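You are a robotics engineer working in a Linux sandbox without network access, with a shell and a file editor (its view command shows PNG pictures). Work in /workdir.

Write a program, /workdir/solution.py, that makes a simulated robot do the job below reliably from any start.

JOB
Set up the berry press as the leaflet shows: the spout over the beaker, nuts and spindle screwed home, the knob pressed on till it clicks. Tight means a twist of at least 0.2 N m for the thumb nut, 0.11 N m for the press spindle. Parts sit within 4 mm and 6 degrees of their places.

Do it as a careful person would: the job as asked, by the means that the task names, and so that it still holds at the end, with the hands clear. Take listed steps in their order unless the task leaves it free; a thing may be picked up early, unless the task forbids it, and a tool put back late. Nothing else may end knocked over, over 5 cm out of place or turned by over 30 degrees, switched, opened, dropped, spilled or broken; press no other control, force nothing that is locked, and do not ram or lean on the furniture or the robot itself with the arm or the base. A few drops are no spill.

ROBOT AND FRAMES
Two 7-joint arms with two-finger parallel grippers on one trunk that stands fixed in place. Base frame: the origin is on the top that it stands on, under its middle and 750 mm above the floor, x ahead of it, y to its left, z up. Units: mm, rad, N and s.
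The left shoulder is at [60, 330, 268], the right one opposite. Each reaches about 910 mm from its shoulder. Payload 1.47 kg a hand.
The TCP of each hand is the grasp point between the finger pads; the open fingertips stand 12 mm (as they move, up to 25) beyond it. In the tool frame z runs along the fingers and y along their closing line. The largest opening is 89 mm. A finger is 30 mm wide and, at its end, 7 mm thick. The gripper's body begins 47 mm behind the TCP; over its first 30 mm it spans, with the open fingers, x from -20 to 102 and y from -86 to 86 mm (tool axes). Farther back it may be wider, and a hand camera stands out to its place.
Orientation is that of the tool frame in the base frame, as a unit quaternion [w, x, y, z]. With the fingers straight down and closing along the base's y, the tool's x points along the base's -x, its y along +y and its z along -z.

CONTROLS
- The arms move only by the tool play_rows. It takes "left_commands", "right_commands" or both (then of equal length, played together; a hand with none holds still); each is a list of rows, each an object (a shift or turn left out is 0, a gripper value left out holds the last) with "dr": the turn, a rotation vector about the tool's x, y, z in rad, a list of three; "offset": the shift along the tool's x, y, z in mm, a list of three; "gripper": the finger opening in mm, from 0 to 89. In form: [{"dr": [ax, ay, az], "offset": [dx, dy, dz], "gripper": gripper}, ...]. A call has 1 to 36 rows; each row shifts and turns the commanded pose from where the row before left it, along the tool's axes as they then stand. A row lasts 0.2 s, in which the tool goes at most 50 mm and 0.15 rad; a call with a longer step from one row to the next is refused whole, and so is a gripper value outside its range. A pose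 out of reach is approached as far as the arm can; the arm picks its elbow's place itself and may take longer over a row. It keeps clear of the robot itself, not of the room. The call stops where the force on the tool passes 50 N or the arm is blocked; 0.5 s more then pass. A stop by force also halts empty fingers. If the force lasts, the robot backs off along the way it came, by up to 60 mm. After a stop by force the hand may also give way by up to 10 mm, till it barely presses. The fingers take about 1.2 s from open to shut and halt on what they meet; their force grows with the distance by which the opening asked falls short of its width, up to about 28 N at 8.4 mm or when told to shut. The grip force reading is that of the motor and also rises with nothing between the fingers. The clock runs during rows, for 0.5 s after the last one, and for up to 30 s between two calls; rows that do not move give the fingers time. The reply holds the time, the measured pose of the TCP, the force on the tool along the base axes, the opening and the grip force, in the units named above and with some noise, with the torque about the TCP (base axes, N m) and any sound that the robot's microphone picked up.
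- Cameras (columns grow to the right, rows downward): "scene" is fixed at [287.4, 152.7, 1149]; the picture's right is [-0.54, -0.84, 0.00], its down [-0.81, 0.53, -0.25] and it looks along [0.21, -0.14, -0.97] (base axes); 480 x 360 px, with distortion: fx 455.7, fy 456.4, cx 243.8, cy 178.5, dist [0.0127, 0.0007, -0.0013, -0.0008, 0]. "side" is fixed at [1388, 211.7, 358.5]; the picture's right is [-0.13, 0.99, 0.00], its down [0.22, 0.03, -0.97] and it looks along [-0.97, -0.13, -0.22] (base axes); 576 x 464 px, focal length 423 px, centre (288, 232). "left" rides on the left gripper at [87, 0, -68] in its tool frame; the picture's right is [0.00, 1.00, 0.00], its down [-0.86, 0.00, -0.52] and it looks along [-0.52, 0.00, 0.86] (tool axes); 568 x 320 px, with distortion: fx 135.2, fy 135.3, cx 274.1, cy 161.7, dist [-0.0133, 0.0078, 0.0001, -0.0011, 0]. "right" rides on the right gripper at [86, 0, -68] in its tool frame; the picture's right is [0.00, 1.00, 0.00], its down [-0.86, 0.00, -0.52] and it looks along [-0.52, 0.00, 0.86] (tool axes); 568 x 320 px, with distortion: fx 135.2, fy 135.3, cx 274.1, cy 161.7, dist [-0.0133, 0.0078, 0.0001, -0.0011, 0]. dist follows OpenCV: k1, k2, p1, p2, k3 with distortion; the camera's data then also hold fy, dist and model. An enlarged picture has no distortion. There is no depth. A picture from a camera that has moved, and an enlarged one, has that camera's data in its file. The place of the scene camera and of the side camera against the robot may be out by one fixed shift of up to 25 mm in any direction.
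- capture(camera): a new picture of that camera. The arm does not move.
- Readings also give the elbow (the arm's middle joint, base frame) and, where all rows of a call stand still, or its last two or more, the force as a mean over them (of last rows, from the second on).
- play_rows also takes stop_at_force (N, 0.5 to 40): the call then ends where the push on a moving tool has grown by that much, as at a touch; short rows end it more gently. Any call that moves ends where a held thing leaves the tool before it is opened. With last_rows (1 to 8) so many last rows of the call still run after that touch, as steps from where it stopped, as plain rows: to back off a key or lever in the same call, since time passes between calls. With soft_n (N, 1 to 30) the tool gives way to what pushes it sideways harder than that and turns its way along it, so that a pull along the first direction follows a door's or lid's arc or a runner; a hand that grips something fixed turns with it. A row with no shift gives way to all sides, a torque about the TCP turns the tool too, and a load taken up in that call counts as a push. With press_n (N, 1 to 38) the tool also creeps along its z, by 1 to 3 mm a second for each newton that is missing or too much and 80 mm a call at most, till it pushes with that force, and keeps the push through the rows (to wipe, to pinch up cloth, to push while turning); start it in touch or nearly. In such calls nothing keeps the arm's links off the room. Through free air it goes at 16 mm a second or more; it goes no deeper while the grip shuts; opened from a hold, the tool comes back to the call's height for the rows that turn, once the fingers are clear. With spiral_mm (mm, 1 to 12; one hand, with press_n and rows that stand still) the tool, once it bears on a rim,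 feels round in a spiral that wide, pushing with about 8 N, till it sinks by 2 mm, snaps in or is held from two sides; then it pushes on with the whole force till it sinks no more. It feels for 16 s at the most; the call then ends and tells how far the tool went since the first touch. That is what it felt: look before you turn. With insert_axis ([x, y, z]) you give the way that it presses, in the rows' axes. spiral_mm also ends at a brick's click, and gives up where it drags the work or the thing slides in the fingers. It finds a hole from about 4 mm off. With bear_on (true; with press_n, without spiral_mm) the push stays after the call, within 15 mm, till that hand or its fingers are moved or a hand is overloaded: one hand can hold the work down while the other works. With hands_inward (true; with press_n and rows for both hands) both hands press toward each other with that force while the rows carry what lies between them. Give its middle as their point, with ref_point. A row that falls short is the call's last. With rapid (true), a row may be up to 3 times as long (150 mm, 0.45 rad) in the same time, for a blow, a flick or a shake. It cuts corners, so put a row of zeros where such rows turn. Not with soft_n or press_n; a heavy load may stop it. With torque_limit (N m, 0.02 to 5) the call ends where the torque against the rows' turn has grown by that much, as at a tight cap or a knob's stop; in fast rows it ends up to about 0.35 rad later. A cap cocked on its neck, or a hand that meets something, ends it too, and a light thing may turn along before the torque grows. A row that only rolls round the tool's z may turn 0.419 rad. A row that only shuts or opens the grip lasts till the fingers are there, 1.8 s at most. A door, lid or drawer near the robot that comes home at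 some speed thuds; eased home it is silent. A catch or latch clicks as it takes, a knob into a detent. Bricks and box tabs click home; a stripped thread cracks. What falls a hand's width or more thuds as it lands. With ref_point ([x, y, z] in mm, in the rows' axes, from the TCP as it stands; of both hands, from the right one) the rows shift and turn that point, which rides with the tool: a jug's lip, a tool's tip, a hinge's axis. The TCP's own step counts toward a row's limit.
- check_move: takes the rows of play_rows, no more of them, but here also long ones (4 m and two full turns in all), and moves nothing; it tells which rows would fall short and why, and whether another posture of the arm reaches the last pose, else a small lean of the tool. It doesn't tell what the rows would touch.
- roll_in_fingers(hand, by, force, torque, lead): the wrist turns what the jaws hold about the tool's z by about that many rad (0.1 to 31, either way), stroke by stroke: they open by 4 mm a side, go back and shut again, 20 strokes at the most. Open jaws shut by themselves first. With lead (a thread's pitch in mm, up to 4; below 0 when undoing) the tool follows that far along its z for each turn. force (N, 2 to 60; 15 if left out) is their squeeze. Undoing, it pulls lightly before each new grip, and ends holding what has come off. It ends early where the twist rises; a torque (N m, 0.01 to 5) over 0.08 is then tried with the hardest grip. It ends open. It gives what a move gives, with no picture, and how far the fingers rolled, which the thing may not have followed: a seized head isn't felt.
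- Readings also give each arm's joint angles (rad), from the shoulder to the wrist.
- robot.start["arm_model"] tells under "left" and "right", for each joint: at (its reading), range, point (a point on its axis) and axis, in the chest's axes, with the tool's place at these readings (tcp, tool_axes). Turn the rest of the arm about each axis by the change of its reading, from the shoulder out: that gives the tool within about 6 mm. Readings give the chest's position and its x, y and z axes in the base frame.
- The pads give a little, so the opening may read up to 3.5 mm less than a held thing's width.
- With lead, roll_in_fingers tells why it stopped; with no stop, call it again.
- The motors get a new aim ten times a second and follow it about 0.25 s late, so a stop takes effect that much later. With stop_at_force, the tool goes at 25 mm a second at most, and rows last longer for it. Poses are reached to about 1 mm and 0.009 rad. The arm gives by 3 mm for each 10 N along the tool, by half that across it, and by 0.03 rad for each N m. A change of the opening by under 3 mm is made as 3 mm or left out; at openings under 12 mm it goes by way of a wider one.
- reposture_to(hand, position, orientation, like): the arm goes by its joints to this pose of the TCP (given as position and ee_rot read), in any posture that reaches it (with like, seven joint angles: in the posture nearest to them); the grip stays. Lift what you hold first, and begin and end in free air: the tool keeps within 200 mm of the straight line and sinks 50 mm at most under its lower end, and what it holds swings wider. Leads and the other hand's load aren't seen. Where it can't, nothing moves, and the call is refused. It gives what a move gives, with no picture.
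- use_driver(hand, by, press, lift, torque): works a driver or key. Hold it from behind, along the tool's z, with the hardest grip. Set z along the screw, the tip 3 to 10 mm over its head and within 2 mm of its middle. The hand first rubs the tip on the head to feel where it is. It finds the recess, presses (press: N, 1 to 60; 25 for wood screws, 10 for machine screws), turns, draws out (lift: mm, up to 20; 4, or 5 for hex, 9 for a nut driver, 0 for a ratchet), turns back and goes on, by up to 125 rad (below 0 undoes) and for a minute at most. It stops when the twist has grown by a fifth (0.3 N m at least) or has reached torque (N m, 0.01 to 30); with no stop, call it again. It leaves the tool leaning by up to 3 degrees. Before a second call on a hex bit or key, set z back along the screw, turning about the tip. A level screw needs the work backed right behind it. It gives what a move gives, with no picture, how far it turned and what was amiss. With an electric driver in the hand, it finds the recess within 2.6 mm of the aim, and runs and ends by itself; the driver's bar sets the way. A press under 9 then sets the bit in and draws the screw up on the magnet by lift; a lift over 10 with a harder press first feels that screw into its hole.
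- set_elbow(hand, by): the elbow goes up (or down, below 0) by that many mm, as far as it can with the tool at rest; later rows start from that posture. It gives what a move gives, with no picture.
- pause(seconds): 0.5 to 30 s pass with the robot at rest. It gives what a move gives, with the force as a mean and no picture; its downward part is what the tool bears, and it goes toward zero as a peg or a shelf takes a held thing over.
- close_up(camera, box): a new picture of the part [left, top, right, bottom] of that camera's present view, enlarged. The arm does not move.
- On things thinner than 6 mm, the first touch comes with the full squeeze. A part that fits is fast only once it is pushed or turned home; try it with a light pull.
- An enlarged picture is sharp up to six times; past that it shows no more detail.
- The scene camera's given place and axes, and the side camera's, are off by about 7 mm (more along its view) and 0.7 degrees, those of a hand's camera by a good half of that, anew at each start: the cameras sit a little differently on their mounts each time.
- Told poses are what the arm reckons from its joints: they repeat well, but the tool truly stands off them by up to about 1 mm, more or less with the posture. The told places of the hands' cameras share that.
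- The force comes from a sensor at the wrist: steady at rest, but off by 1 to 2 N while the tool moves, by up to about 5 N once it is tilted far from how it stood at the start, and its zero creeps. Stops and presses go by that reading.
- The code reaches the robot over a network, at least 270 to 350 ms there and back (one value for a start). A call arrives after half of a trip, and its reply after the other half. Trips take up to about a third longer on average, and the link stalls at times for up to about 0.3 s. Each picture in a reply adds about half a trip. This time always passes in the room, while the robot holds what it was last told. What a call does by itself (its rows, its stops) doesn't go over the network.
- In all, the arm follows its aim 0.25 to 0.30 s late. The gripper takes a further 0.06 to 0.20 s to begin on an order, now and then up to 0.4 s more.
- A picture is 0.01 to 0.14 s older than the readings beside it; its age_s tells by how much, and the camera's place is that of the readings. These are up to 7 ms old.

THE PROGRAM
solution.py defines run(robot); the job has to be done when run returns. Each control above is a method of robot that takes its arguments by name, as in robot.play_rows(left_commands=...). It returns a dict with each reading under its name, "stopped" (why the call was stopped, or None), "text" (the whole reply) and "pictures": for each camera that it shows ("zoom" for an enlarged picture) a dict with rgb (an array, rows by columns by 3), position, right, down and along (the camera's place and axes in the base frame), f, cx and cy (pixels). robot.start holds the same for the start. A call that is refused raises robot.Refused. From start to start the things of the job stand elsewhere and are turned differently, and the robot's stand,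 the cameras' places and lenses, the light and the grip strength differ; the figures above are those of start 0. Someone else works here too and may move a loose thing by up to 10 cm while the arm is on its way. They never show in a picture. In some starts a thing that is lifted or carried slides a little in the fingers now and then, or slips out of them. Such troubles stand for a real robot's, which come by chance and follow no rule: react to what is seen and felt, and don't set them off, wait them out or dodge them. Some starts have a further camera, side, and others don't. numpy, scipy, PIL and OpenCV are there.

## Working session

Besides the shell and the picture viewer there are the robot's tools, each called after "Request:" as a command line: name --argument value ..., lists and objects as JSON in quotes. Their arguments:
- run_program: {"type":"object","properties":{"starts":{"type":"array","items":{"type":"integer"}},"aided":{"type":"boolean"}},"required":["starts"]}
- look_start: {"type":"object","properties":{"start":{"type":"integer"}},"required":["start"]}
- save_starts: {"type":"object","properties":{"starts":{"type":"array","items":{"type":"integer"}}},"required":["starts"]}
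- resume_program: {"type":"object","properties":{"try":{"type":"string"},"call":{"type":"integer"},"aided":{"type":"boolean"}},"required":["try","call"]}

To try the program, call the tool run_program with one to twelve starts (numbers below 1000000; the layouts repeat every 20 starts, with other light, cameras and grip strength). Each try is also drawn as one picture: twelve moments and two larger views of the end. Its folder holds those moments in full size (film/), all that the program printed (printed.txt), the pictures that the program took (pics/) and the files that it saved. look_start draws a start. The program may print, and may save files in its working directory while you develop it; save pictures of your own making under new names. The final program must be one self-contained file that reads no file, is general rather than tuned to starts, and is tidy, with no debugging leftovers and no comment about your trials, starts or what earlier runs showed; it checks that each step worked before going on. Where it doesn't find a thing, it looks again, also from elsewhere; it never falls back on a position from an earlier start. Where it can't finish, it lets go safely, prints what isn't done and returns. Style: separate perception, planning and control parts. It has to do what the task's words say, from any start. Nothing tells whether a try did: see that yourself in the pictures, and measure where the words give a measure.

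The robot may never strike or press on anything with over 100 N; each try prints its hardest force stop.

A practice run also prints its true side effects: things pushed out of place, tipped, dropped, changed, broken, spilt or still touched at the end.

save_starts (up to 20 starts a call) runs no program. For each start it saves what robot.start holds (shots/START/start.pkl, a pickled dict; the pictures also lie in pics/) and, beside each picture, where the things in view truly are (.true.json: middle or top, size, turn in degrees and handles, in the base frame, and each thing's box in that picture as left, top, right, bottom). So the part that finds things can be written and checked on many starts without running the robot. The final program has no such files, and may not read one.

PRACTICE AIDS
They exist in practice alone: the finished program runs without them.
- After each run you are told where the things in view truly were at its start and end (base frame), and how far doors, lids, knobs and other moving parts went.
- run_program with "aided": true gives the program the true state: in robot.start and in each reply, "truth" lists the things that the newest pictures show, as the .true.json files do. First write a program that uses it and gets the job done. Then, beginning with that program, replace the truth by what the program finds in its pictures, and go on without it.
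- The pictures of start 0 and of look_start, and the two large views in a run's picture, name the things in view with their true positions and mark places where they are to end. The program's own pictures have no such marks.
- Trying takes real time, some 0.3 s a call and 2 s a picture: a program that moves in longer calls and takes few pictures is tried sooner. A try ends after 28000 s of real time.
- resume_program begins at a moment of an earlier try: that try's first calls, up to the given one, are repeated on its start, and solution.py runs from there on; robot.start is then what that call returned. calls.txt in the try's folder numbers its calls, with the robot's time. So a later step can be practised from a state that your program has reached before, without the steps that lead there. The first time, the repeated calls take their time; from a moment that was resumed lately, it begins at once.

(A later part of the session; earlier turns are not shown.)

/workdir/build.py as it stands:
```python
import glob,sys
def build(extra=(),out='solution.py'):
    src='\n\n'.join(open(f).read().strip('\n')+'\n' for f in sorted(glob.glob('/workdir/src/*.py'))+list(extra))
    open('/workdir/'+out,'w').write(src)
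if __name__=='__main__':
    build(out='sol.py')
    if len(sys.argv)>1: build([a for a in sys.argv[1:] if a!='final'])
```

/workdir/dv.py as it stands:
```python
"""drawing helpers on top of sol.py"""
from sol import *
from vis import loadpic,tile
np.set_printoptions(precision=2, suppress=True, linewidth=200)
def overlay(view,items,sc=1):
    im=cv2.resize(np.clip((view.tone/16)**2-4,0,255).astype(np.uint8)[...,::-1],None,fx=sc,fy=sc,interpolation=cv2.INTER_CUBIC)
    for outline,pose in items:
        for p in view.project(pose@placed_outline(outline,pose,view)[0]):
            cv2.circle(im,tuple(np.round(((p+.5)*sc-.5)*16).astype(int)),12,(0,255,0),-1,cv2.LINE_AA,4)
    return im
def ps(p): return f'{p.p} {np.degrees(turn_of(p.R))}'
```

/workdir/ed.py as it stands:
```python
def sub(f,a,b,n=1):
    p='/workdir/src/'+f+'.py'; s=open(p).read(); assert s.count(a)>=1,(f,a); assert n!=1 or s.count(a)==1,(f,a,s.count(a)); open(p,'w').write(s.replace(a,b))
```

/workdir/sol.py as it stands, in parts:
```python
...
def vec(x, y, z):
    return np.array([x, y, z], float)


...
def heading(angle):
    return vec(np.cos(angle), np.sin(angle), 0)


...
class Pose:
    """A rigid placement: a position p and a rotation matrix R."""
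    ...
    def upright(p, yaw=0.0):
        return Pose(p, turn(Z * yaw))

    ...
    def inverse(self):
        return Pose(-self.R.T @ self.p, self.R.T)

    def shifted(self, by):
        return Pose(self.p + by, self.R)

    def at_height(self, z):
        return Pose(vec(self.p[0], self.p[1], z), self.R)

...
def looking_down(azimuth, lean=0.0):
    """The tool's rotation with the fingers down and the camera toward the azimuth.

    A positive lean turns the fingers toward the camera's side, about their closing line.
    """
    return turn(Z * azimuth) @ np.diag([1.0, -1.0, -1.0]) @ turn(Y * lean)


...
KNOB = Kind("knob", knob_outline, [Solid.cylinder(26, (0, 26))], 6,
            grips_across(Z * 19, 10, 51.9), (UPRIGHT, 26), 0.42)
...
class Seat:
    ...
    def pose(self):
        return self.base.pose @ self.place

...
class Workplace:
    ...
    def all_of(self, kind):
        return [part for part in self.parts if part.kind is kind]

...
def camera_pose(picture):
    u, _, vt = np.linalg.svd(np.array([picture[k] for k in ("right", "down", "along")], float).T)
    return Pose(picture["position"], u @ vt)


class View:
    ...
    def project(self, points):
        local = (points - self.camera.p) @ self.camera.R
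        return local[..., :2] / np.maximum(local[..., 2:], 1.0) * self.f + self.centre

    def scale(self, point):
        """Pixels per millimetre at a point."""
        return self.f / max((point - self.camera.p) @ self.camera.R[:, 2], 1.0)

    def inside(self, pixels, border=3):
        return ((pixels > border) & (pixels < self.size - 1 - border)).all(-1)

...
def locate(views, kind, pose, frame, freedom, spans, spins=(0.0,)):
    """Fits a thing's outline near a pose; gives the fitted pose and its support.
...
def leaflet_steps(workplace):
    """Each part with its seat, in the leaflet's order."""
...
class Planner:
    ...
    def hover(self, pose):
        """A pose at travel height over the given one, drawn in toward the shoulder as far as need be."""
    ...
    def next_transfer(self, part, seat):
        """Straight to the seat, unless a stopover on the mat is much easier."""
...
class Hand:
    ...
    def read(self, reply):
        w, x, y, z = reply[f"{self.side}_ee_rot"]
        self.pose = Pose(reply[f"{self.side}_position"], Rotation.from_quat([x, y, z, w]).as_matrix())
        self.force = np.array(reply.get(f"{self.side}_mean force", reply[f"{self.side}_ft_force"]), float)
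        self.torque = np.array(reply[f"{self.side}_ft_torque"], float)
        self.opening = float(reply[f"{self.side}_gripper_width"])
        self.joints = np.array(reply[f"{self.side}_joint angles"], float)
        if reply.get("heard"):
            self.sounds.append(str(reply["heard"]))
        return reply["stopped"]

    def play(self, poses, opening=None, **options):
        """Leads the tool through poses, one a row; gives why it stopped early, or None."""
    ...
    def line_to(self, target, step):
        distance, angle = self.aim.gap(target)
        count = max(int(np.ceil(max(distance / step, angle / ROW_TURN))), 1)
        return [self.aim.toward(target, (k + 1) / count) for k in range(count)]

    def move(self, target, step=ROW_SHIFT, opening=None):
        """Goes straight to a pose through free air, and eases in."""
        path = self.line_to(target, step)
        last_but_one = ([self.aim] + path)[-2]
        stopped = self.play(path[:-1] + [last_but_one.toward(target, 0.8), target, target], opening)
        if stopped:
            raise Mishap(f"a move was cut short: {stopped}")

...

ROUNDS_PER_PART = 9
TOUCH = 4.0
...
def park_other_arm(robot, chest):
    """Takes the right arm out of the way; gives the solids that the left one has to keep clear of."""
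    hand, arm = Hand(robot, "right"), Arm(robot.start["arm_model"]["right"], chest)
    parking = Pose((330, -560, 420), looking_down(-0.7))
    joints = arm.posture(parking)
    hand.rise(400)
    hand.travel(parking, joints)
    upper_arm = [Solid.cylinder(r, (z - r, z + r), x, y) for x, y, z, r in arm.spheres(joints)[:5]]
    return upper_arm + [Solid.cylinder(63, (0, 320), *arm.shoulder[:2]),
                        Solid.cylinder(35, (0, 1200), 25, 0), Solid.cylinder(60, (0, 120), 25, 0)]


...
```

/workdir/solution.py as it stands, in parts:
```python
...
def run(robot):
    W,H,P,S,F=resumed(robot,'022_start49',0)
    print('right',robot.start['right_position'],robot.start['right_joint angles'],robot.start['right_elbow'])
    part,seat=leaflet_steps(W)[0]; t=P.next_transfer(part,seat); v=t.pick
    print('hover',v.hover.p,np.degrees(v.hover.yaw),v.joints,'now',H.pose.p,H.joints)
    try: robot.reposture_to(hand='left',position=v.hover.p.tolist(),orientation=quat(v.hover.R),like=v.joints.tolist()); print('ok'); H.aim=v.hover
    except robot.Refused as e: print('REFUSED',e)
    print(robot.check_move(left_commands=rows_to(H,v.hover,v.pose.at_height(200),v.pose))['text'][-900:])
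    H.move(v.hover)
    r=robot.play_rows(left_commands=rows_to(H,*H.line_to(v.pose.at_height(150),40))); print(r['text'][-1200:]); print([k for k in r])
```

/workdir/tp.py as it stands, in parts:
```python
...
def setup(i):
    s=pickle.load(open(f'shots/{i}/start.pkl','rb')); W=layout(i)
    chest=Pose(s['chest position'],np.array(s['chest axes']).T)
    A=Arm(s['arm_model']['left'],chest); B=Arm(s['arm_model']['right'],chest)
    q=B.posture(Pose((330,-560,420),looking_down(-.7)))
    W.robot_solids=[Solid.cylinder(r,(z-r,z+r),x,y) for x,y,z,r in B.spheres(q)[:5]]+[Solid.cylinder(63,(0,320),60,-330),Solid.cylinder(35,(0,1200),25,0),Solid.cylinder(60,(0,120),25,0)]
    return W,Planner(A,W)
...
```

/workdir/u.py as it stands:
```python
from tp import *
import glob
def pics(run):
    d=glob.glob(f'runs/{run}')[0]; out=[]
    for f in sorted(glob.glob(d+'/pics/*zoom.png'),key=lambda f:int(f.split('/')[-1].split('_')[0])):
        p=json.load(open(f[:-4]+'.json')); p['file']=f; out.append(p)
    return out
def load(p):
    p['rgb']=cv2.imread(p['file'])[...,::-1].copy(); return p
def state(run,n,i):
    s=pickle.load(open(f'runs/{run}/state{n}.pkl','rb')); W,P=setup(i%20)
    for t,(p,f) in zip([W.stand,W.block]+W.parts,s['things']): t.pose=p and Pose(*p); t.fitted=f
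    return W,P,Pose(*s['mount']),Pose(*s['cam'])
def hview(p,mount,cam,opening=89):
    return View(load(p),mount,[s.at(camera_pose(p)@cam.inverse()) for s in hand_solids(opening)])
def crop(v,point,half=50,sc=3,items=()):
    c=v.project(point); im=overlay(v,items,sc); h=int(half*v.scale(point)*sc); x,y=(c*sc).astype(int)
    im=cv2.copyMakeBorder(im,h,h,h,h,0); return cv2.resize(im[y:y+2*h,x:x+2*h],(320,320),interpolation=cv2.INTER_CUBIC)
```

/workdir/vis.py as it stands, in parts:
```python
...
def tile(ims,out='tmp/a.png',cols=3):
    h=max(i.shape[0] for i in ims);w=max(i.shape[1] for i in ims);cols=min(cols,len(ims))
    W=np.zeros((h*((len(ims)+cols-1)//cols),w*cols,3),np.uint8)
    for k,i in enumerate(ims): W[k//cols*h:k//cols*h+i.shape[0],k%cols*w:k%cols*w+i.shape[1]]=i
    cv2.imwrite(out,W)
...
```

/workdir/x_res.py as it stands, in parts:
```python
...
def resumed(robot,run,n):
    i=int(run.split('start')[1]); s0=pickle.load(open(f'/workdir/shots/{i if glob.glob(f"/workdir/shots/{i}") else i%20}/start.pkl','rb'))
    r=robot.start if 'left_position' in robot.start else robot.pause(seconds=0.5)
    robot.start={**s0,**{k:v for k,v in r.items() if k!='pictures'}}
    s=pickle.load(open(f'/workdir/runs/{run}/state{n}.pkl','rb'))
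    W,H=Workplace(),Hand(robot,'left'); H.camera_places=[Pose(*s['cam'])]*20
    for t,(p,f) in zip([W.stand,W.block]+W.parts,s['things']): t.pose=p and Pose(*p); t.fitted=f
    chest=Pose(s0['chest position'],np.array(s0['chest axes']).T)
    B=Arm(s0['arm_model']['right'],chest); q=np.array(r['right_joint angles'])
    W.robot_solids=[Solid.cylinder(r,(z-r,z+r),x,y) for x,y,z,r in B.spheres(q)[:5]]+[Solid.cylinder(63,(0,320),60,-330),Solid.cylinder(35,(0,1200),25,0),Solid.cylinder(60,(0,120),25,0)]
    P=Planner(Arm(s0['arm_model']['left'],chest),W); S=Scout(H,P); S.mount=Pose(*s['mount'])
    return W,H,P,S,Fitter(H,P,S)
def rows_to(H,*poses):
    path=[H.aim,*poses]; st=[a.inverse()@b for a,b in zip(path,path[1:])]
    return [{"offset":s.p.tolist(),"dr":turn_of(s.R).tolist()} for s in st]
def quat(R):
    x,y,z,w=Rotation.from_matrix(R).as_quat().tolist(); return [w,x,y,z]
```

View /workdir/tmp/a.png

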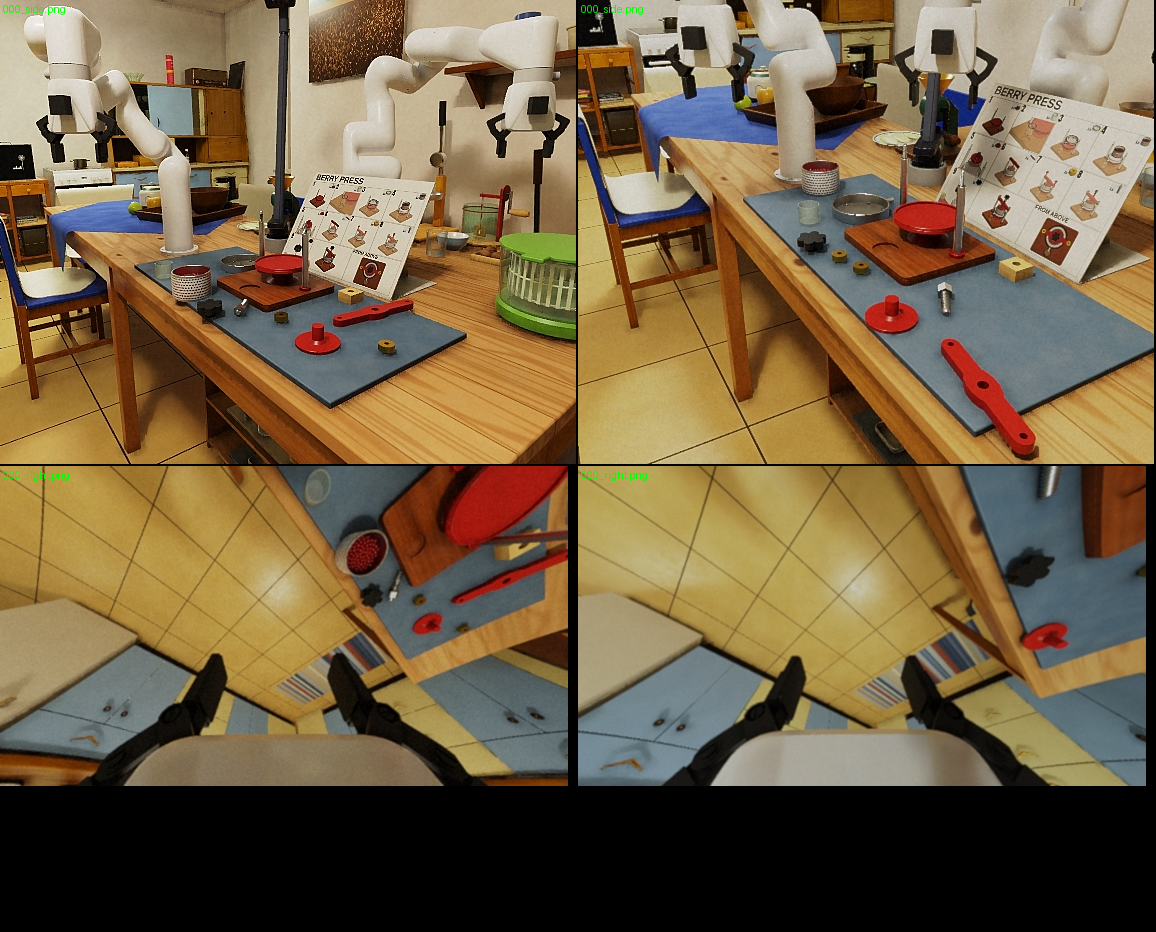

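```bash
cd /workdir && grep -v "roll 0.0\|press z" runs/022_start47/printed.txt | cut -c1-140 | sed -n '1,200p' | grep -v "^  real\|roll 5\|in place" | tail -62; grep -il "snap\|click" runs/*/printed.txt
```

```text
  look basket s0.87 d[-0.4 -0.   0.1] err[-0.6  0.3 -0.7] tilt0.2/0
  hand s0.79 d[ 0.2  0.2 -0.4] [ 0.2 -0.2 -0. ] err[-0.2 -0.1 -0.4] tilt0.4/1
  seat d[-0.1  0.7 -0. ] -0.35
  lower True d[ 0.4 -0.8 -0.5] F[ 0.3  0.1 -2.1] w5.2
  look basket s0.80 d[-0.8  0.3 -0.4] err[-1.1 -0.3 -0.6] tilt0.1/0
> plate t238  at[794.3 171.4  11.7] w22/37 lean30 cost 2.5+0.9+1.0
  look plate s0.92 d[ 0.6 -0.3  0.4] err[-0.1  0.1 -0.1] tilt0.0/0
  look plate s0.90 d[-0.2 -0.3  0.1] err[-0.2 -0.2  0.1] tilt0.1/0
  hand s0.85 d[-0.   0.1 -0.3] [ 0.1 -0.   0. ] err[ 0.4 -0.4 -0.4] tilt0.6/0
  seat d[ 0.6  0.2 -0.1] 0.00
  lower True d[ 0.7 -1.   0.1] F[-0.3  0.3 -1.1] w21.6
  look plate s0.79 d[0.1 0.4 0.5] err[-0.8  0.2 -0. ] tilt0.1/0
> beam t284  at[535.8 321.3  12.2] w39/54 lean15 cost 1.2+0.5+0.3
  look beam s0.88 d[ 0.6 -0.7  0. ] err[-0.7  0.6  0.3] y-0.4 tilt0.0/0
  look beam s0.84 d[ 0.2 -0.5 -0.1] err[-0.4  0.1  0.2] y-0.4 tilt0.0/0
  hand s0.74 d[-0.1  0.1 -0. ] [ 0.  0. -0.] err[-0.   0.6 -0.3] y-0.4 tilt0.3/0
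  seat d[0. 0. 0.] 0.00
  lower True d[1.1 0.7 0.2] F[-0.1  0.  -2. ] w39.2
  look beam s0.78 d[-0.4 -0.4  0.1] err[-0.8  0.5 -0.3] y-0.3 tilt0.1/0
> thumb nut t332  at[542.5 211.   11.9] w27/42 lean0 cost 0.0+1.3+1.0
  look thumb nut s0.91 d[ 0.9 -0.7 -0.3] err[-0.6  0.2 -0.4] tilt0.0/0
  look thumb nut s0.93 d[-0.3 -0.1  0.1] err[ 0.1  0.2 -0.3] tilt0.0/0
  hand s0.83 d[-0.  0. -0.] [-0.   0.1  0. ] err[-0.3 -0.2 -0.4] tilt0.0/0
  seat d[0.  0.2 0.3] -0.02
  lower True d[-0.4 -0.9 -0.6] F[-2.5 -1.3  0.9] w26.0
   roll 3.84 z210.5 F[1.7 1.8 0.3] T0.02 w26.0 
   roll 0.26 z204.3 F[0.6 0.2 0.4] T-0.03 w26.0 the amount asked; th
> thumb nut t498  at[687.8  69.5  11.9] w27/42 lean0 cost 0.0+0.7+0.9
  look thumb nut s0.90 d[ 0.2  0.  -0.6] err[-1.1  0.5 -0.7] tilt0.0/0
  look thumb nut s0.87 d[-0.3  0.   0.1] err[-1.4  0.5 -0.6] tilt0.0/0
  hand s0.93 d[ 0. -0. -0.] [-0.1  0.  -0. ] err[-0.3 -1.2 -0.7] tilt0.1/0
  seat d[ 0.2 -0.5 -0.1] -0.14
  lower True d[-0.6 -0.7 -1. ] F[-0.4 -0.2  0.2] w27.6
   roll 4.23 z209.6 F[ 3.9 -0.1 -0.7] T0.03 w27.6 
   roll 3.23 z204.1 F[ 0.5 -1.7 -0.2] T-0.17 w26.0 the amount asked; th
> spindle t652 VIA at[539.1 192.6  18.1] w25/37 lean18 cost 0.0+0.3+2.3
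  look spindle s0.70 d[0.6 0.4 0.1] err[ 0.4  0.4 -0.1] tilt84.5/85
  look spindle s0.65 d[-2.9 -3.1 -0.1] err[-1.1 -0.5 -0.2] tilt84.5/85
  hand s0.58 d[-0.5 -0.1  0.2] [-0.1  0.4 -0.1] err[ 1.1 -0.3  0.8] y-29.9 tilt4.0/2
  seat d[ 0.6 -0.5  0.2] -0.05
  SPIRAL d[  0.5  -3.  -22.1] 7s stopped in row 3 (left hand): it sank and bears again, or is held from two sides; the commanded pose is now
  lower True d[ 0.7 -3.1 -1.2] F[-0.1 -0.2  1.9] w24.8
> spindle t703  at[471.  234.2  12.9] w22/40 lean0 cost 0.0+1.3+0.0
  look spindle s0.57 d[-1.1  3.2 -0. ] err[-0.1  0.5  0.4] y29.3 tilt0.0/0
  look spindle s0.67 d[-0.2  0.5 -0.2] err[-0.3 -0.   0.2] y28.3 tilt0.0/0
  hand s0.41 d[-0.3  0.3 -0.2] [0.3 0.3 0.2] err[-0.5  0.3  0.7] y28.7 tilt0.5/0
  seat d[-0.2 -0.3  0.2] -0.27
  SPIRAL d[-2.3  2.2 -3.2] 18s None
  lower True d[-1.6  2.5  0.8] F[-0.5 -0.3  3.4] w21.6
   roll 0.78 z237.4 F[1.  0.1 0. ] T-0.03 w21.6 the amount asked; th
   roll 3.86 z236.6 F[ 1.  -3.2 -0.2] T0.02 w21.6 
   roll 3.98 z227.7 F[ 1.  -0.3 -0.1] T-0.11 w21.6 the amount asked; th
> knob t883  at[664.  312.7  12.1] w52/67 lean0 cost 0.0+0.8+0.2
  look knob s0.39 d[-0.2 -0.9  0.1] err[ 0.9 -0.2  0.2] y-0.5 tilt0.0/0
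  look knob s0.45 d[ 0.8 -0.4  1.1] err[ 1.7 -0.6  1.3] y0.3 tilt0.1/0
  hand s0.53 d[0.  0.  0.4] [ 0.   0.1 -0.2] err[ 1.7 -1.2  1.5] y-0.5 tilt0.3/0
  seat d[-1.9  1.1 -0. ] -0.27
  SPIRAL d[ 0.9 -1.3 -9.6] 3s stopped in row 3 (left hand): it sank and bears again, or is held from two sides; the commanded pose is now th
  lower True d[ 1.4 -1.1  1. ] F[ 0.7 -0.8  2.1] w52.0
  look knob s0.50 d[-0.5 -0.1  0.1] err[ 0.2 -0.6  0.7] y0.6 tilt0.0/0
Stopped: knob: it doesn't click
Not done: knob
runs/013_start0/printed.txt
runs/022_start47/printed.txt
```

```bash
cd /workdir && grep -n -i -B14 -A6 "snap\|click" runs/013_start0/printed.txt | cut -c1-210 | tail -50; grep -n -i -B3 -A22 "knob" runs/013_start0/solution.py | tail -50 | cut -c1-200; tail -32 runs/022_start47/calls.txt | tr '\n' ';'
```

```text
73-ik [ 0.66 -0.19 -0.    1.95  0.    1.38 -0.13] 0.003506425359844785 1.2816426911304711e-06
74-reposture None [395.9, 71.3, 330.2] [0.585, -0.188, 0.063, 1.95, 0.014, 1.379, -0.138] 413.3 2.80279541015625
75-  cam in tool [ 87.15   0.19 -68.37] [  0.2  999.99  -0.02] [-520.12    0.21  854.14]
76-left at [396.6  70.5 272.7] err [ 0.3  -0.2  -0.22] rot [-2.61 -1.08  1.36] F [-0.6, -0.3, 0.1] w 51.9 t 414.9
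77-  cam in tool [ 86.8   -0.16 -69.07] [  -0.15 1000.06    0.18] [-519.77   -0.14  854.35]
78-   TRUE {'name': 'star knob', 'centre': [396.0, 71.0, 252.0], 'yaw': -45.0, 'tilt': 0, 'foot_top_z': [239.0, 265.0]}
79-STOPPED stopped in row 10 (left hand): the force on the tool changed by as much as was asked; the commanded pose now lies on the row's line, as far along as the tool got
80-left at [396.4  71.3 257.6] err [0.1  0.6  4.68] rot [-1.85  0.77  1.36] F [-0.6, -0.3, 1.0] w 51.9 t 418.6
81-  time_s: 418.6 | left_position: [396.4, 71.3, 257.6] | left_ee_rot: [0.001, 0.924, -0.382, 0.0] | left_ft_force: [-0.6, -0.3, 1.0] | left_ft_torque: [0.14, -0.07, 0.01] | left_gripper_width: 51.9 | left_fin
82-   TRUE {'name': 'star knob', 'centre': [396.0, 71.0, 236.0], 'yaw': -45.0, 'tilt': 0, 'foot_top_z': [223.0, 249.0]}
83-  time_s: 420.9 | left_position: [397.1, 70.6, 257.5] | left_ee_rot: [0.001, 0.924, -0.382, 0.0] | left_ft_force: [-2.5, 1.1, 7.6] | left_mean force: [-2.31, 0.89, 6.93] | left_ft_torque: [0.25, 0.06, 0.01] 
84-   TRUE {'name': 'star knob', 'centre': [397.0, 71.0, 236.0], 'yaw': -45.0, 'tilt': 0, 'foot_top_z': [223.0, 249.0]}
85-  time_s: 422.7 | left_position: [398.0, 69.7, 257.4] | left_ee_rot: [0.002, 0.924, -0.382, 0.004] | left_ft_force: [-2.9, 1.2, 15.8] | left_mean force: [-2.98, 1.3, 13.73] | left_ft_torque: [0.31, 0.08, 0.0
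86-   TRUE {'name': 'star knob', 'centre': [398.0, 70.0, 236.0], 'yaw': -45.0, 'tilt': 1, 'foot_top_z': [222.0, 249.0]}
87:  time_s: 424.5 | left_position: [399.6, 68.3, 256.6] | left_ee_rot: [0.004, 0.924, -0.382, 0.009] | left_ft_force: [-1.9, 1.6, 23.0] | left_mean force: [-2.48, 1.57, 21.33] | left_ft_torque: [0.14, 0.06, 0.
88-   TRUE {'name': 'star knob', 'centre': [399.0, 68.0, 235.0], 'yaw': -45.0, 'tilt': 4, 'foot_top_z': [220.0, 250.0]}
89-  time_s: 426.3 | left_position: [401.5, 66.6, 255.8] | left_ee_rot: [0.005, 0.924, -0.382, 0.015] | left_ft_force: [-2.7, 0.3, 31.4] | left_mean force: [-2.33, 0.34, 29.03] | left_ft_torque: [0.12, 0.03, 0.
90-   TRUE {'name': 'star knob', 'centre': [401.0, 66.0, 235.0], 'yaw': -45.0, 'tilt': 6, 'foot_top_z': [220.0, 251.0]}
91-  time_s: 428.1 | left_position: [401.6, 66.2, 247.8] | left_ee_rot: [0.006, 0.924, -0.382, 0.017] | left_ft_force: [-1.2, -0.4, 30.4] | left_mean force: [-1.25, -0.41, 31.23] | left_ft_torque: [0.03, -0.05,
92-   TRUE {'name': 'star knob', 'centre': [401.0, 66.0, 235.0], 'yaw': -45.0, 'tilt': 6, 'foot_top_z': [220.0, 251.0]}
93-left at [401.2  66.5 246.9] err [-0.4  0.3 -3.9] rot [-23.33 -24.97   1.36] F [0.2, -1.6, 25.0] w 51.6 t 430.0
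7-    for i in range(2):
8-        L.go(A,h,[570,8,300],down(1));L.zoom(h,[570,8,20],120); c=L.where(name); yaw=truth(L,name)['yaw']-90
9-        H=c+dirv(yaw)*19.4+Z*23.4; R=down(yaw,-al); P=H-R[:,2]*(tip(22)-g)
10:        L.move(h,P-R[:,2]*40,R,grip=32); L.move(h,P,R,step=10); L.grip(h,0); tr(L,name,'star knob')
11-        L.move(h,P+Z*40,R,step=8)
12-        L.move(h,P+Z*260,R)
13-        if L.last['left_gripper_width']>5: break
14-    B=AX+U*170+VV*65; be=84.5-al
15-    R=down(225,be); P=B-R[:,2]*(tip(22)-g)
16-    q,e,er=A[h].ik(P+Z*280,R,[-0.12,0.6,0,1.5,0.58,1.87,-2.72]); print(q,e,er)
17-    t=time.time();r=L.upd(robot.reposture_to(hand=h,position=list(P+Z*280),orientation=R2q(R),like=q.tolist())); L.cmd[h]=(P+Z*280,R)
18-    L.move(h,P+Z*(34+8+58),R); L.zoom(h,B+Z*70,70); tr(L,name)
19-    show(L.move(h,P+Z*(8+58),R,step=3,stop_at_force=5),h); tr(L,name)
20-    L.grip(h,44); tr(L,name); L.move(h,L.cmd[h][0]-R[:,2]*30,R,step=10); L.move(h,L.cmd[h][0]+Z*200,R); tr(L,name)
21-    R=down(-45); off=48+tip(22)
22-    L.go(A,h,B+Z*280,R); L.move(h,B+Z*140,R); L.move(h,B+Z*(12+off),R,step=15); L.grip(h,0); L.zoom(h,B+Z*60,50); tr(L,name)
23-    L.move(h,B+Z*(50+off),R,step=8); L.move(h,B+Z*330,R); tr(L,name)
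24-    L.go(A,h,AX+Z*330,R); L.move(h,AX+Z*(176+6+off),R); L.zoom(h,AX+Z*205,60); L.zoom('side',AX+Z*205,60); tr(L,name)
25-    show(L.move(h,AX+Z*(176-15+off),R,step=2,stop_at_force=4),h); L.zoom('side',AX+Z*205,60); tr(L,name)
26-    show(L.play(h,[{}]*3,press_n=5),h); tr(L,name); L.sync(h)
27-    # own strokes
28-    for k in range(2):
29-        t=time.time()
30-        show(L.play(h,[{'dr':[0,0,.4]}]*6,press_n=3,torque_limit=0.1),h); tr(L,name)
31-        L.grip(h,34); L.play(h,[{'dr':[0,0,-.4]}]*6); L.grip(h,0); print(time.time()-t)
32-    L.zoom('side',AX+Z*205,60);
--
35-        r=L.upd(robot.roll_in_fingers(hand=h,by=25,lead=3,force=15,torque=0.2)); show(r,h); print(r['left_joint angles'],time.time()-t); L.zoom('side',AX+Z*195,60); tr(L,name)
36-        if r['fingers rolled']<24: break
37-    L.sync(h); L.move(h,AX+Z*300,R); L.zoom(h,AX+Z*200,60); tr(L,name)
38:    name='star knob'
39-    for k in range(2):
40-        L.zoom(h,[590,-52,20],200);c=L.where(name); y=truth(L,name)['yaw']
41-        if L.pick([c[0],c[1],12+11+tip(48)],y,70,0,name): break
42-    L.go(A,h,AX+Z*330,R); L.zoom(h,AX+Z*200,60); top=truth(L,'press spindle')['foot_top_z'][1]; off=11+tip(48)
43-    L.move(h,AX+Z*(top+6+off),R); L.zoom(h,AX+Z*(top+10),60); L.zoom('side',AX+Z*(top+10),60); tr(L,name)
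44-    show(L.move(h,AX+Z*(top-14+off),R,step=2,stop_at_force=4),h); L.zoom('side',AX+Z*top,60); tr(L,name)
45-    for f in (8,16,24,32,38):
46-        show(L.play(h,[{}]*5,press_n=f),h); tr(L,name)
47-    L.zoom('side',AX+Z*top,60)
48-    L.sync(h); show(L.move(h,L.cmd[h][0]+Z*3,R,step=1,stop_at_force=4),h); tr(L,name)
49-    L.grip(h,70); L.move(h,AX+Z*330,R); L.zoom('side',AX+Z*top,60); L.zoom(h,AX+Z*top,60);tr(L,name)
396 905.6 s play_rows;397 907.7 s reposture_to;398 909.1 s play_rows;399 912.4 s play_rows;400 912.8 s close_up;401 914.5 s play_rows;402 916.4 s play_rows;403 918.6 s play_rows;404 922.0 s play_rows;405 923.4 s play_rows;406 925.5 s play_rows;407 925.8 s close_up;408 927.6 s play_rows;409 929.7 s play_rows;410 933.8 s play_rows;411 934.9 s play_rows;412 936.0 s play_rows;413 937.1 s play_rows;414 938.1 s play_rows;415 939.2 s play_rows;416 940.3 s play_rows;417 941.4 s play_rows;418 942.5 s play_rows;419 943.5 s play_rows;420 944.6 s play_rows;421 945.8 s play_rows;422 946.9 s play_rows;423 948.0 s play_rows;424 950.4 s play_rows;425 951.9 s play_rows;426 953.8 s play_rows;427 955.3 s play_rows;
```

```bash
cd /workdir && sed -n '81,98p' runs/013_start0/printed.txt | sed 's/left_joint.*left_elbow//; s/right_position.*chest axes//' | grep -i -o "time_s: [0-9.]*\|left_position: [^|]*\|mean force: [^|]*\|[^|]*\(snap\|click\|heard\)[^|]*\|TRUE.*" | cut -c1-170
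```

```text
time_s: 418.6
left_position: [396.4, 71.3, 257.6] 
TRUE {'name': 'star knob', 'centre': [396.0, 71.0, 236.0], 'yaw': -45.0, 'tilt': 0, 'foot_top_z': [223.0, 249.0]}
time_s: 420.9
left_position: [397.1, 70.6, 257.5] 
mean force: [-2.31, 0.89, 6.93] 
TRUE {'name': 'star knob', 'centre': [397.0, 71.0, 236.0], 'yaw': -45.0, 'tilt': 0, 'foot_top_z': [223.0, 249.0]}
time_s: 422.7
left_position: [398.0, 69.7, 257.4] 
mean force: [-2.98, 1.3, 13.73] 
TRUE {'name': 'star knob', 'centre': [398.0, 70.0, 236.0], 'yaw': -45.0, 'tilt': 1, 'foot_top_z': [222.0, 249.0]}
time_s: 424.5
left_position: [399.6, 68.3, 256.6] 
mean force: [-2.48, 1.57, 21.33] 
 heard: snap
TRUE {'name': 'star knob', 'centre': [399.0, 68.0, 235.0], 'yaw': -45.0, 'tilt': 4, 'foot_top_z': [220.0, 250.0]}
time_s: 426.3
left_position: [401.5, 66.6, 255.8] 
mean force: [-2.33, 0.34, 29.03] 
TRUE {'name': 'star knob', 'centre': [401.0, 66.0, 235.0], 'yaw': -45.0, 'tilt': 6, 'foot_top_z': [220.0, 251.0]}
time_s: 428.1
left_position: [401.6, 66.2, 247.8] 
mean force: [-1.25, -0.41, 31.23] 
TRUE {'name': 'star knob', 'centre': [401.0, 66.0, 235.0], 'yaw': -45.0, 'tilt': 6, 'foot_top_z': [220.0, 251.0]}
time_s: 430.0
left_position: [401.2, 66.5, 246.9] 
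TRUE {'name': 'star knob', 'centre': [401.0, 67.0, 235.0], 'yaw': -45.0, 'tilt': 6, 'foot_top_z': [220.0, 251.0]}
```

```bash
cd /workdir && cat > a.py <<'E'
from ed import sub
sub('40_control','''        return reply["stopped"]
''','''        return reply["stopped"] or next((key for key in reply if "out of reach" in key), None)
''')
sub('60_job','''    parking = Pose((330, -560, 420), looking_down(-0.7))''','''    parking = Pose(arm.shoulder + 520 * heading(PARKING), looking_down(PARKING)).at_height(450)''')
sub('60_job','ROUNDS_PER_PART = 9','PARKING = -2.1\nROUNDS_PER_PART = 9')
E
python3 a.py && sed -i 's/q=B.posture(Pose((330,-560,420),looking_down(-.7)))/q=B.posture(Pose(B.shoulder+520*heading(PARKING),looking_down(PARKING)).at_height(450))/' tp.py && python3 build.py && cat > a.py <<'E'
from tp import *
out=[]
for i in range(20):
    W,P=setup(i)
    for part,seat in leaflet_steps(W)[:3]:
        t=P.next_transfer(part,seat); v=t.pick
        if v.pose.p[0]<290: out.append((i,part.kind.name,(v.pose.p,v.pose.R),(v.hover.p,v.hover.R),v.joints))
        part.pose=seat.pose
pickle.dump(out,open('tmp/picks.pkl','wb')); print(len(out))
E
python3 a.py; cat > x_exp.py <<'E'
def run(robot):
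    if robot.start['time_s']>500:
        W,H,P,S,F=resumed(robot,'022_start47',8); print(H.pose.p,H.force)
        for k in range(40):
            s=H.play([H.aim.shifted(-Z*(1.5 if H.force[2]<38 else .8)+.2*H.force*[1,1,0])]*2); print(H.pose.p,H.force,H.torque,H.sounds,s)
            if H.sounds or H.force[2]>46 or s: break
        H.move(H.pose.shifted(Z*25),8); return
    W,H,P,S,F=resumed(robot,'022_start49',0)
    park_other_arm(robot,Pose(robot.start['chest position'])); r=robot.pause(seconds=.5); print(r['right_position'],r['right_joint angles'],r['right_elbow'])
    for i,n,p,h,q in pickle.load(open('/workdir/tmp/picks.pkl','rb')):
        p,h=Pose(*p),Pose(*h)
        try: robot.reposture_to(hand='left',position=h.p.tolist(),orientation=quat(h.R),like=q.tolist()); H.aim=h
        except robot.Refused as e: print(i,n,p.p,'REFUSED',e); continue
        t=robot.check_move(left_commands=rows_to(H,*H.line_to(p,40)))['text']
        if 'short' in t: print(i,n,p.p,round(np.degrees(p.yaw)),t[-200:])
    print('last',t[-200:])
E
python3 build.py x_res.py x_exp.py
```

```text
36
```

Request:
resume_program --try "022_start49" --call 19

```text
start 49: the program ran to its end; ended at 141 s after 74 calls; force stops 0; side effects: none; picture: runs/024_start49/film.png
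truly, at the start (base frame, mm): juice beaker middle [177.0, -190.0, 32.0], turned -138.0 degrees; juice pan middle [233.0, -71.0, 24.0], turned 45.0 degrees; currant basket middle [226.0, -293.0, 42.0], turned 149.0 degrees; pressing plate middle [715.0, 293.0, 30.0], turned 92.0 degrees; cross beam middle [590.0, 272.0, 19.0], turned 135.0 degrees; thumb nut middle [718.0, 82.0, 20.0], turned -81.0 degrees; thumb nut middle [529.0, 236.0, 20.0], turned -94.0 degrees; press spindle middle [602.0, -29.0, 22.0], turned -47.0 degrees; star knob middle [614.0, 363.0, 25.0], turned 88.0 degrees; press leaflet middle [226.0, 242.0, 133.0], turned 46.0 degrees; press stand middle [414.0, 53.0, 101.0], turned 45.0 degrees; press work board middle [435.0, 32.0, 17.0], turned 45.0 degrees; spinner lid middle [503.0, 649.0, 156.0], turned to -0.0 degrees (shut 0.0, open 100.0)
truly, at the end (base frame, mm): juice beaker middle [177.0, -190.0, 32.0], turned -138.0 degrees; juice pan middle [233.0, -71.0, 24.0], turned 45.0 degrees; currant basket middle [226.0, -293.0, 42.0], turned 149.0 degrees; pressing plate middle [715.0, 293.0, 30.0], turned 92.0 degrees; cross beam middle [590.0, 272.0, 19.0], turned 135.0 degrees; thumb nut middle [718.0, 82.0, 20.0], turned -81.0 degrees; thumb nut middle [529.0, 236.0, 20.0], turned -94.0 degrees; press spindle middle [602.0, -29.0, 22.0], turned -47.0 degrees; star knob middle [614.0, 363.0, 25.0], turned 88.0 degrees
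truly, parts that move: spinner lid turns from 0 (shut) to 100 (open) degrees: -0 at the start, -0 to -0 on the way, -0 at the end; coffee mill crank turns from 0 (shut) to 360 (open) degrees: -0 at the start, -0 to -0 on the way, -0 at the end
[-202.4, -779.3, 450.1] [-2.066, 0.29, -0.045, 1.019, 0.012, 1.834, -0.009] [-6.2, -446.9, 533.9]
last every row is in reach
```

Request:
resume_program --try "022_start47" --call 410

```text
start 47: the program ran to its end; ended at 942 s after 15 calls; force stops 0; side effects: bp nut0 was dropped, not set down; bp nut1 was dropped, not set down; bp pan was dropped, not set down; picture: runs/025_start47/film.png
truly, at the start (base frame, mm): juice beaker middle [579.0, -47.0, 32.0], turned -151.0 degrees; juice pan middle [136.0, -158.0, 24.0], turned 128.0 degrees; currant basket middle [270.0, -290.0, 42.0], turned -148.0 degrees; pressing plate middle [795.0, 171.0, 30.0], turned 65.0 degrees; cross beam middle [537.0, 320.0, 19.0], turned 134.0 degrees; thumb nut middle [544.0, 210.0, 20.0], turned -9.0 degrees; thumb nut middle [689.0, 69.0, 20.0], turned 65.0 degrees; press spindle middle [571.0, 171.0, 22.0], turned 57.0 degrees; star knob middle [664.0, 312.0, 25.0], turned 109.0 degrees; press leaflet middle [226.0, 242.0, 133.0], turned 46.0 degrees; press stand middle [414.0, 53.0, 101.0], turned 45.0 degrees; press work board middle [435.0, 32.0, 17.0], turned 45.0 degrees
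truly, at the end (base frame, mm): juice beaker middle [463.0, 4.0, 44.0], turned -166.0 degrees; juice pan middle [405.0, 60.0, 84.0], turned 46.0 degrees; currant basket middle [395.0, 71.0, 106.0], turned -90.0 degrees; pressing plate middle [395.0, 71.0, 136.0], turned 34.0 degrees; cross beam middle [395.0, 71.0, 169.0], turned -135.0 degrees; thumb nut middle [378.0, 138.0, 37.0], turned 142.0 degrees; thumb nut middle [162.0, -50.0, 25.0], turned -13.0 degrees; press spindle middle [395.0, 71.0, 193.0], turned -173.0 degrees; star knob middle [395.0, 71.0, 234.0], turned 75.0 degrees; press stand middle [413.0, 53.0, 101.0], turned 45.0 degrees; press work board middle [435.0, 32.0, 17.0], turned 45.0 degrees; press leaflet middle [236.0, 236.0, 133.0], turned 47.0 degrees
truly, parts that move: coffee mill crank turns from 0 (shut) to 360 (open) degrees: -0 at the start, -0 to -0 on the way, -0 at the end; spinner lid turns from 0 (shut) to 100 (open) degrees: -0 at the start, -0 to -0 on the way, -0 at the end; spinner basket turns from 0 (shut) to 360 (open) degrees: -0 at the start, -0 to -0 on the way, -0 at the end
[395.9  68.9 272. ] [-0.1  0.3  0.6]
[395.6  69.1 271.9] [-0.4  0.4  3.7] [-0.05 -0.04  0.  ] [] None
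[395.9  68.9 271.9] [-0.9  0.6  5.4] [ 0.   -0.01  0.  ] [] None
[395.8  69.1 271.8] [-0.1  0.1  6.5] [-0.01  0.01  0.  ] [] None
[396.   69.  271.8] [-0.6  0.3  9.5] [0.03 0.04 0.  ] [] None
[396.2  68.9 271.7] [-1.2  0.7 11.2] [0.06 0.07 0.  ] [] None
[396.1  69.  271.7] [-1.   0.6 14.2] [0.04 0.08 0.  ] [] None
[396.1  69.  271.7] [-1.3  0.7 15.9] [0.05 0.09 0.  ] [] None
[396.2  68.9 271.6] [-2.4  1.5 19. ] [0.09 0.15 0.  ] [] None
[395.9  68.9 271.6] [-0.6  1.3 19.8] [0.13 0.12 0.  ] [] None
[396.   68.9 271.6] [-2.   1.2 23.2] [0.15 0.2  0.  ] [] None
[396.1  68.9 271.5] [-2.8  1.7 25.1] [0.15 0.23 0.01] [] None
[395.8  68.9 271.5] [-1.4  1.8 25.8] [0.16 0.15 0.  ] [] None
[396.   68.8 271.5] [-3.4  2.  29.2] [0.16 0.2  0.01] [] None
[395.4  69.3 270.7] [-1.4  1.5 29.2] [ 0.27  0.26 -0.01] ['snap'] None
```

```bash
cd /workdir && cat > a.py <<'E'
from u import *
ims=[]
R='021_start1'; z=pics(R); W,P,m,cam=state(R,5,1); c=vec(264,-140,25); n=0
for p in z:
    if int(p['file'].split('/')[-1].split('_')[0])<205: continue
    v=hview(p,m,cam)
    if v.inside(v.project(c),20) and v.scale(c)>1.2 and n<4: ims.append(crop(v,c,30)); n+=1; print(p['file'],v.scale(c))
R='022_start47'; z=pics(R); W,P,m,cam=state(R,8,47); k=W.all_of(KNOB)[0].pose
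for p in z[-4:]:
    v=hview(p,m,cam,60); t=camera_pose(p)@cam.inverse()
    q=k if t.p[2]<150 else Pose.upright(vec(395.5,71.5,222 if t.p[2]>290 else 252),k.yaw)
    q=locate([v],KNOB,q,Pose(q.p),(3,3,.5,0,0,.1),(3,3,0),np.arange(20)*.05)[0]
    ims.append(crop(v,q.p+Z*20,45,items=[(KNOB.outline,q)]))
tile(ims,cols=4)
E
python3 a.py
```

```text
runs/021_start1/pics/208_zoom.png 4.559483849733297
runs/021_start1/pics/222_zoom.png 1.6158014089135926
runs/021_start1/pics/232_zoom.png 1.5758306640621058
runs/021_start1/pics/241_zoom.png 1.25977480253164
```

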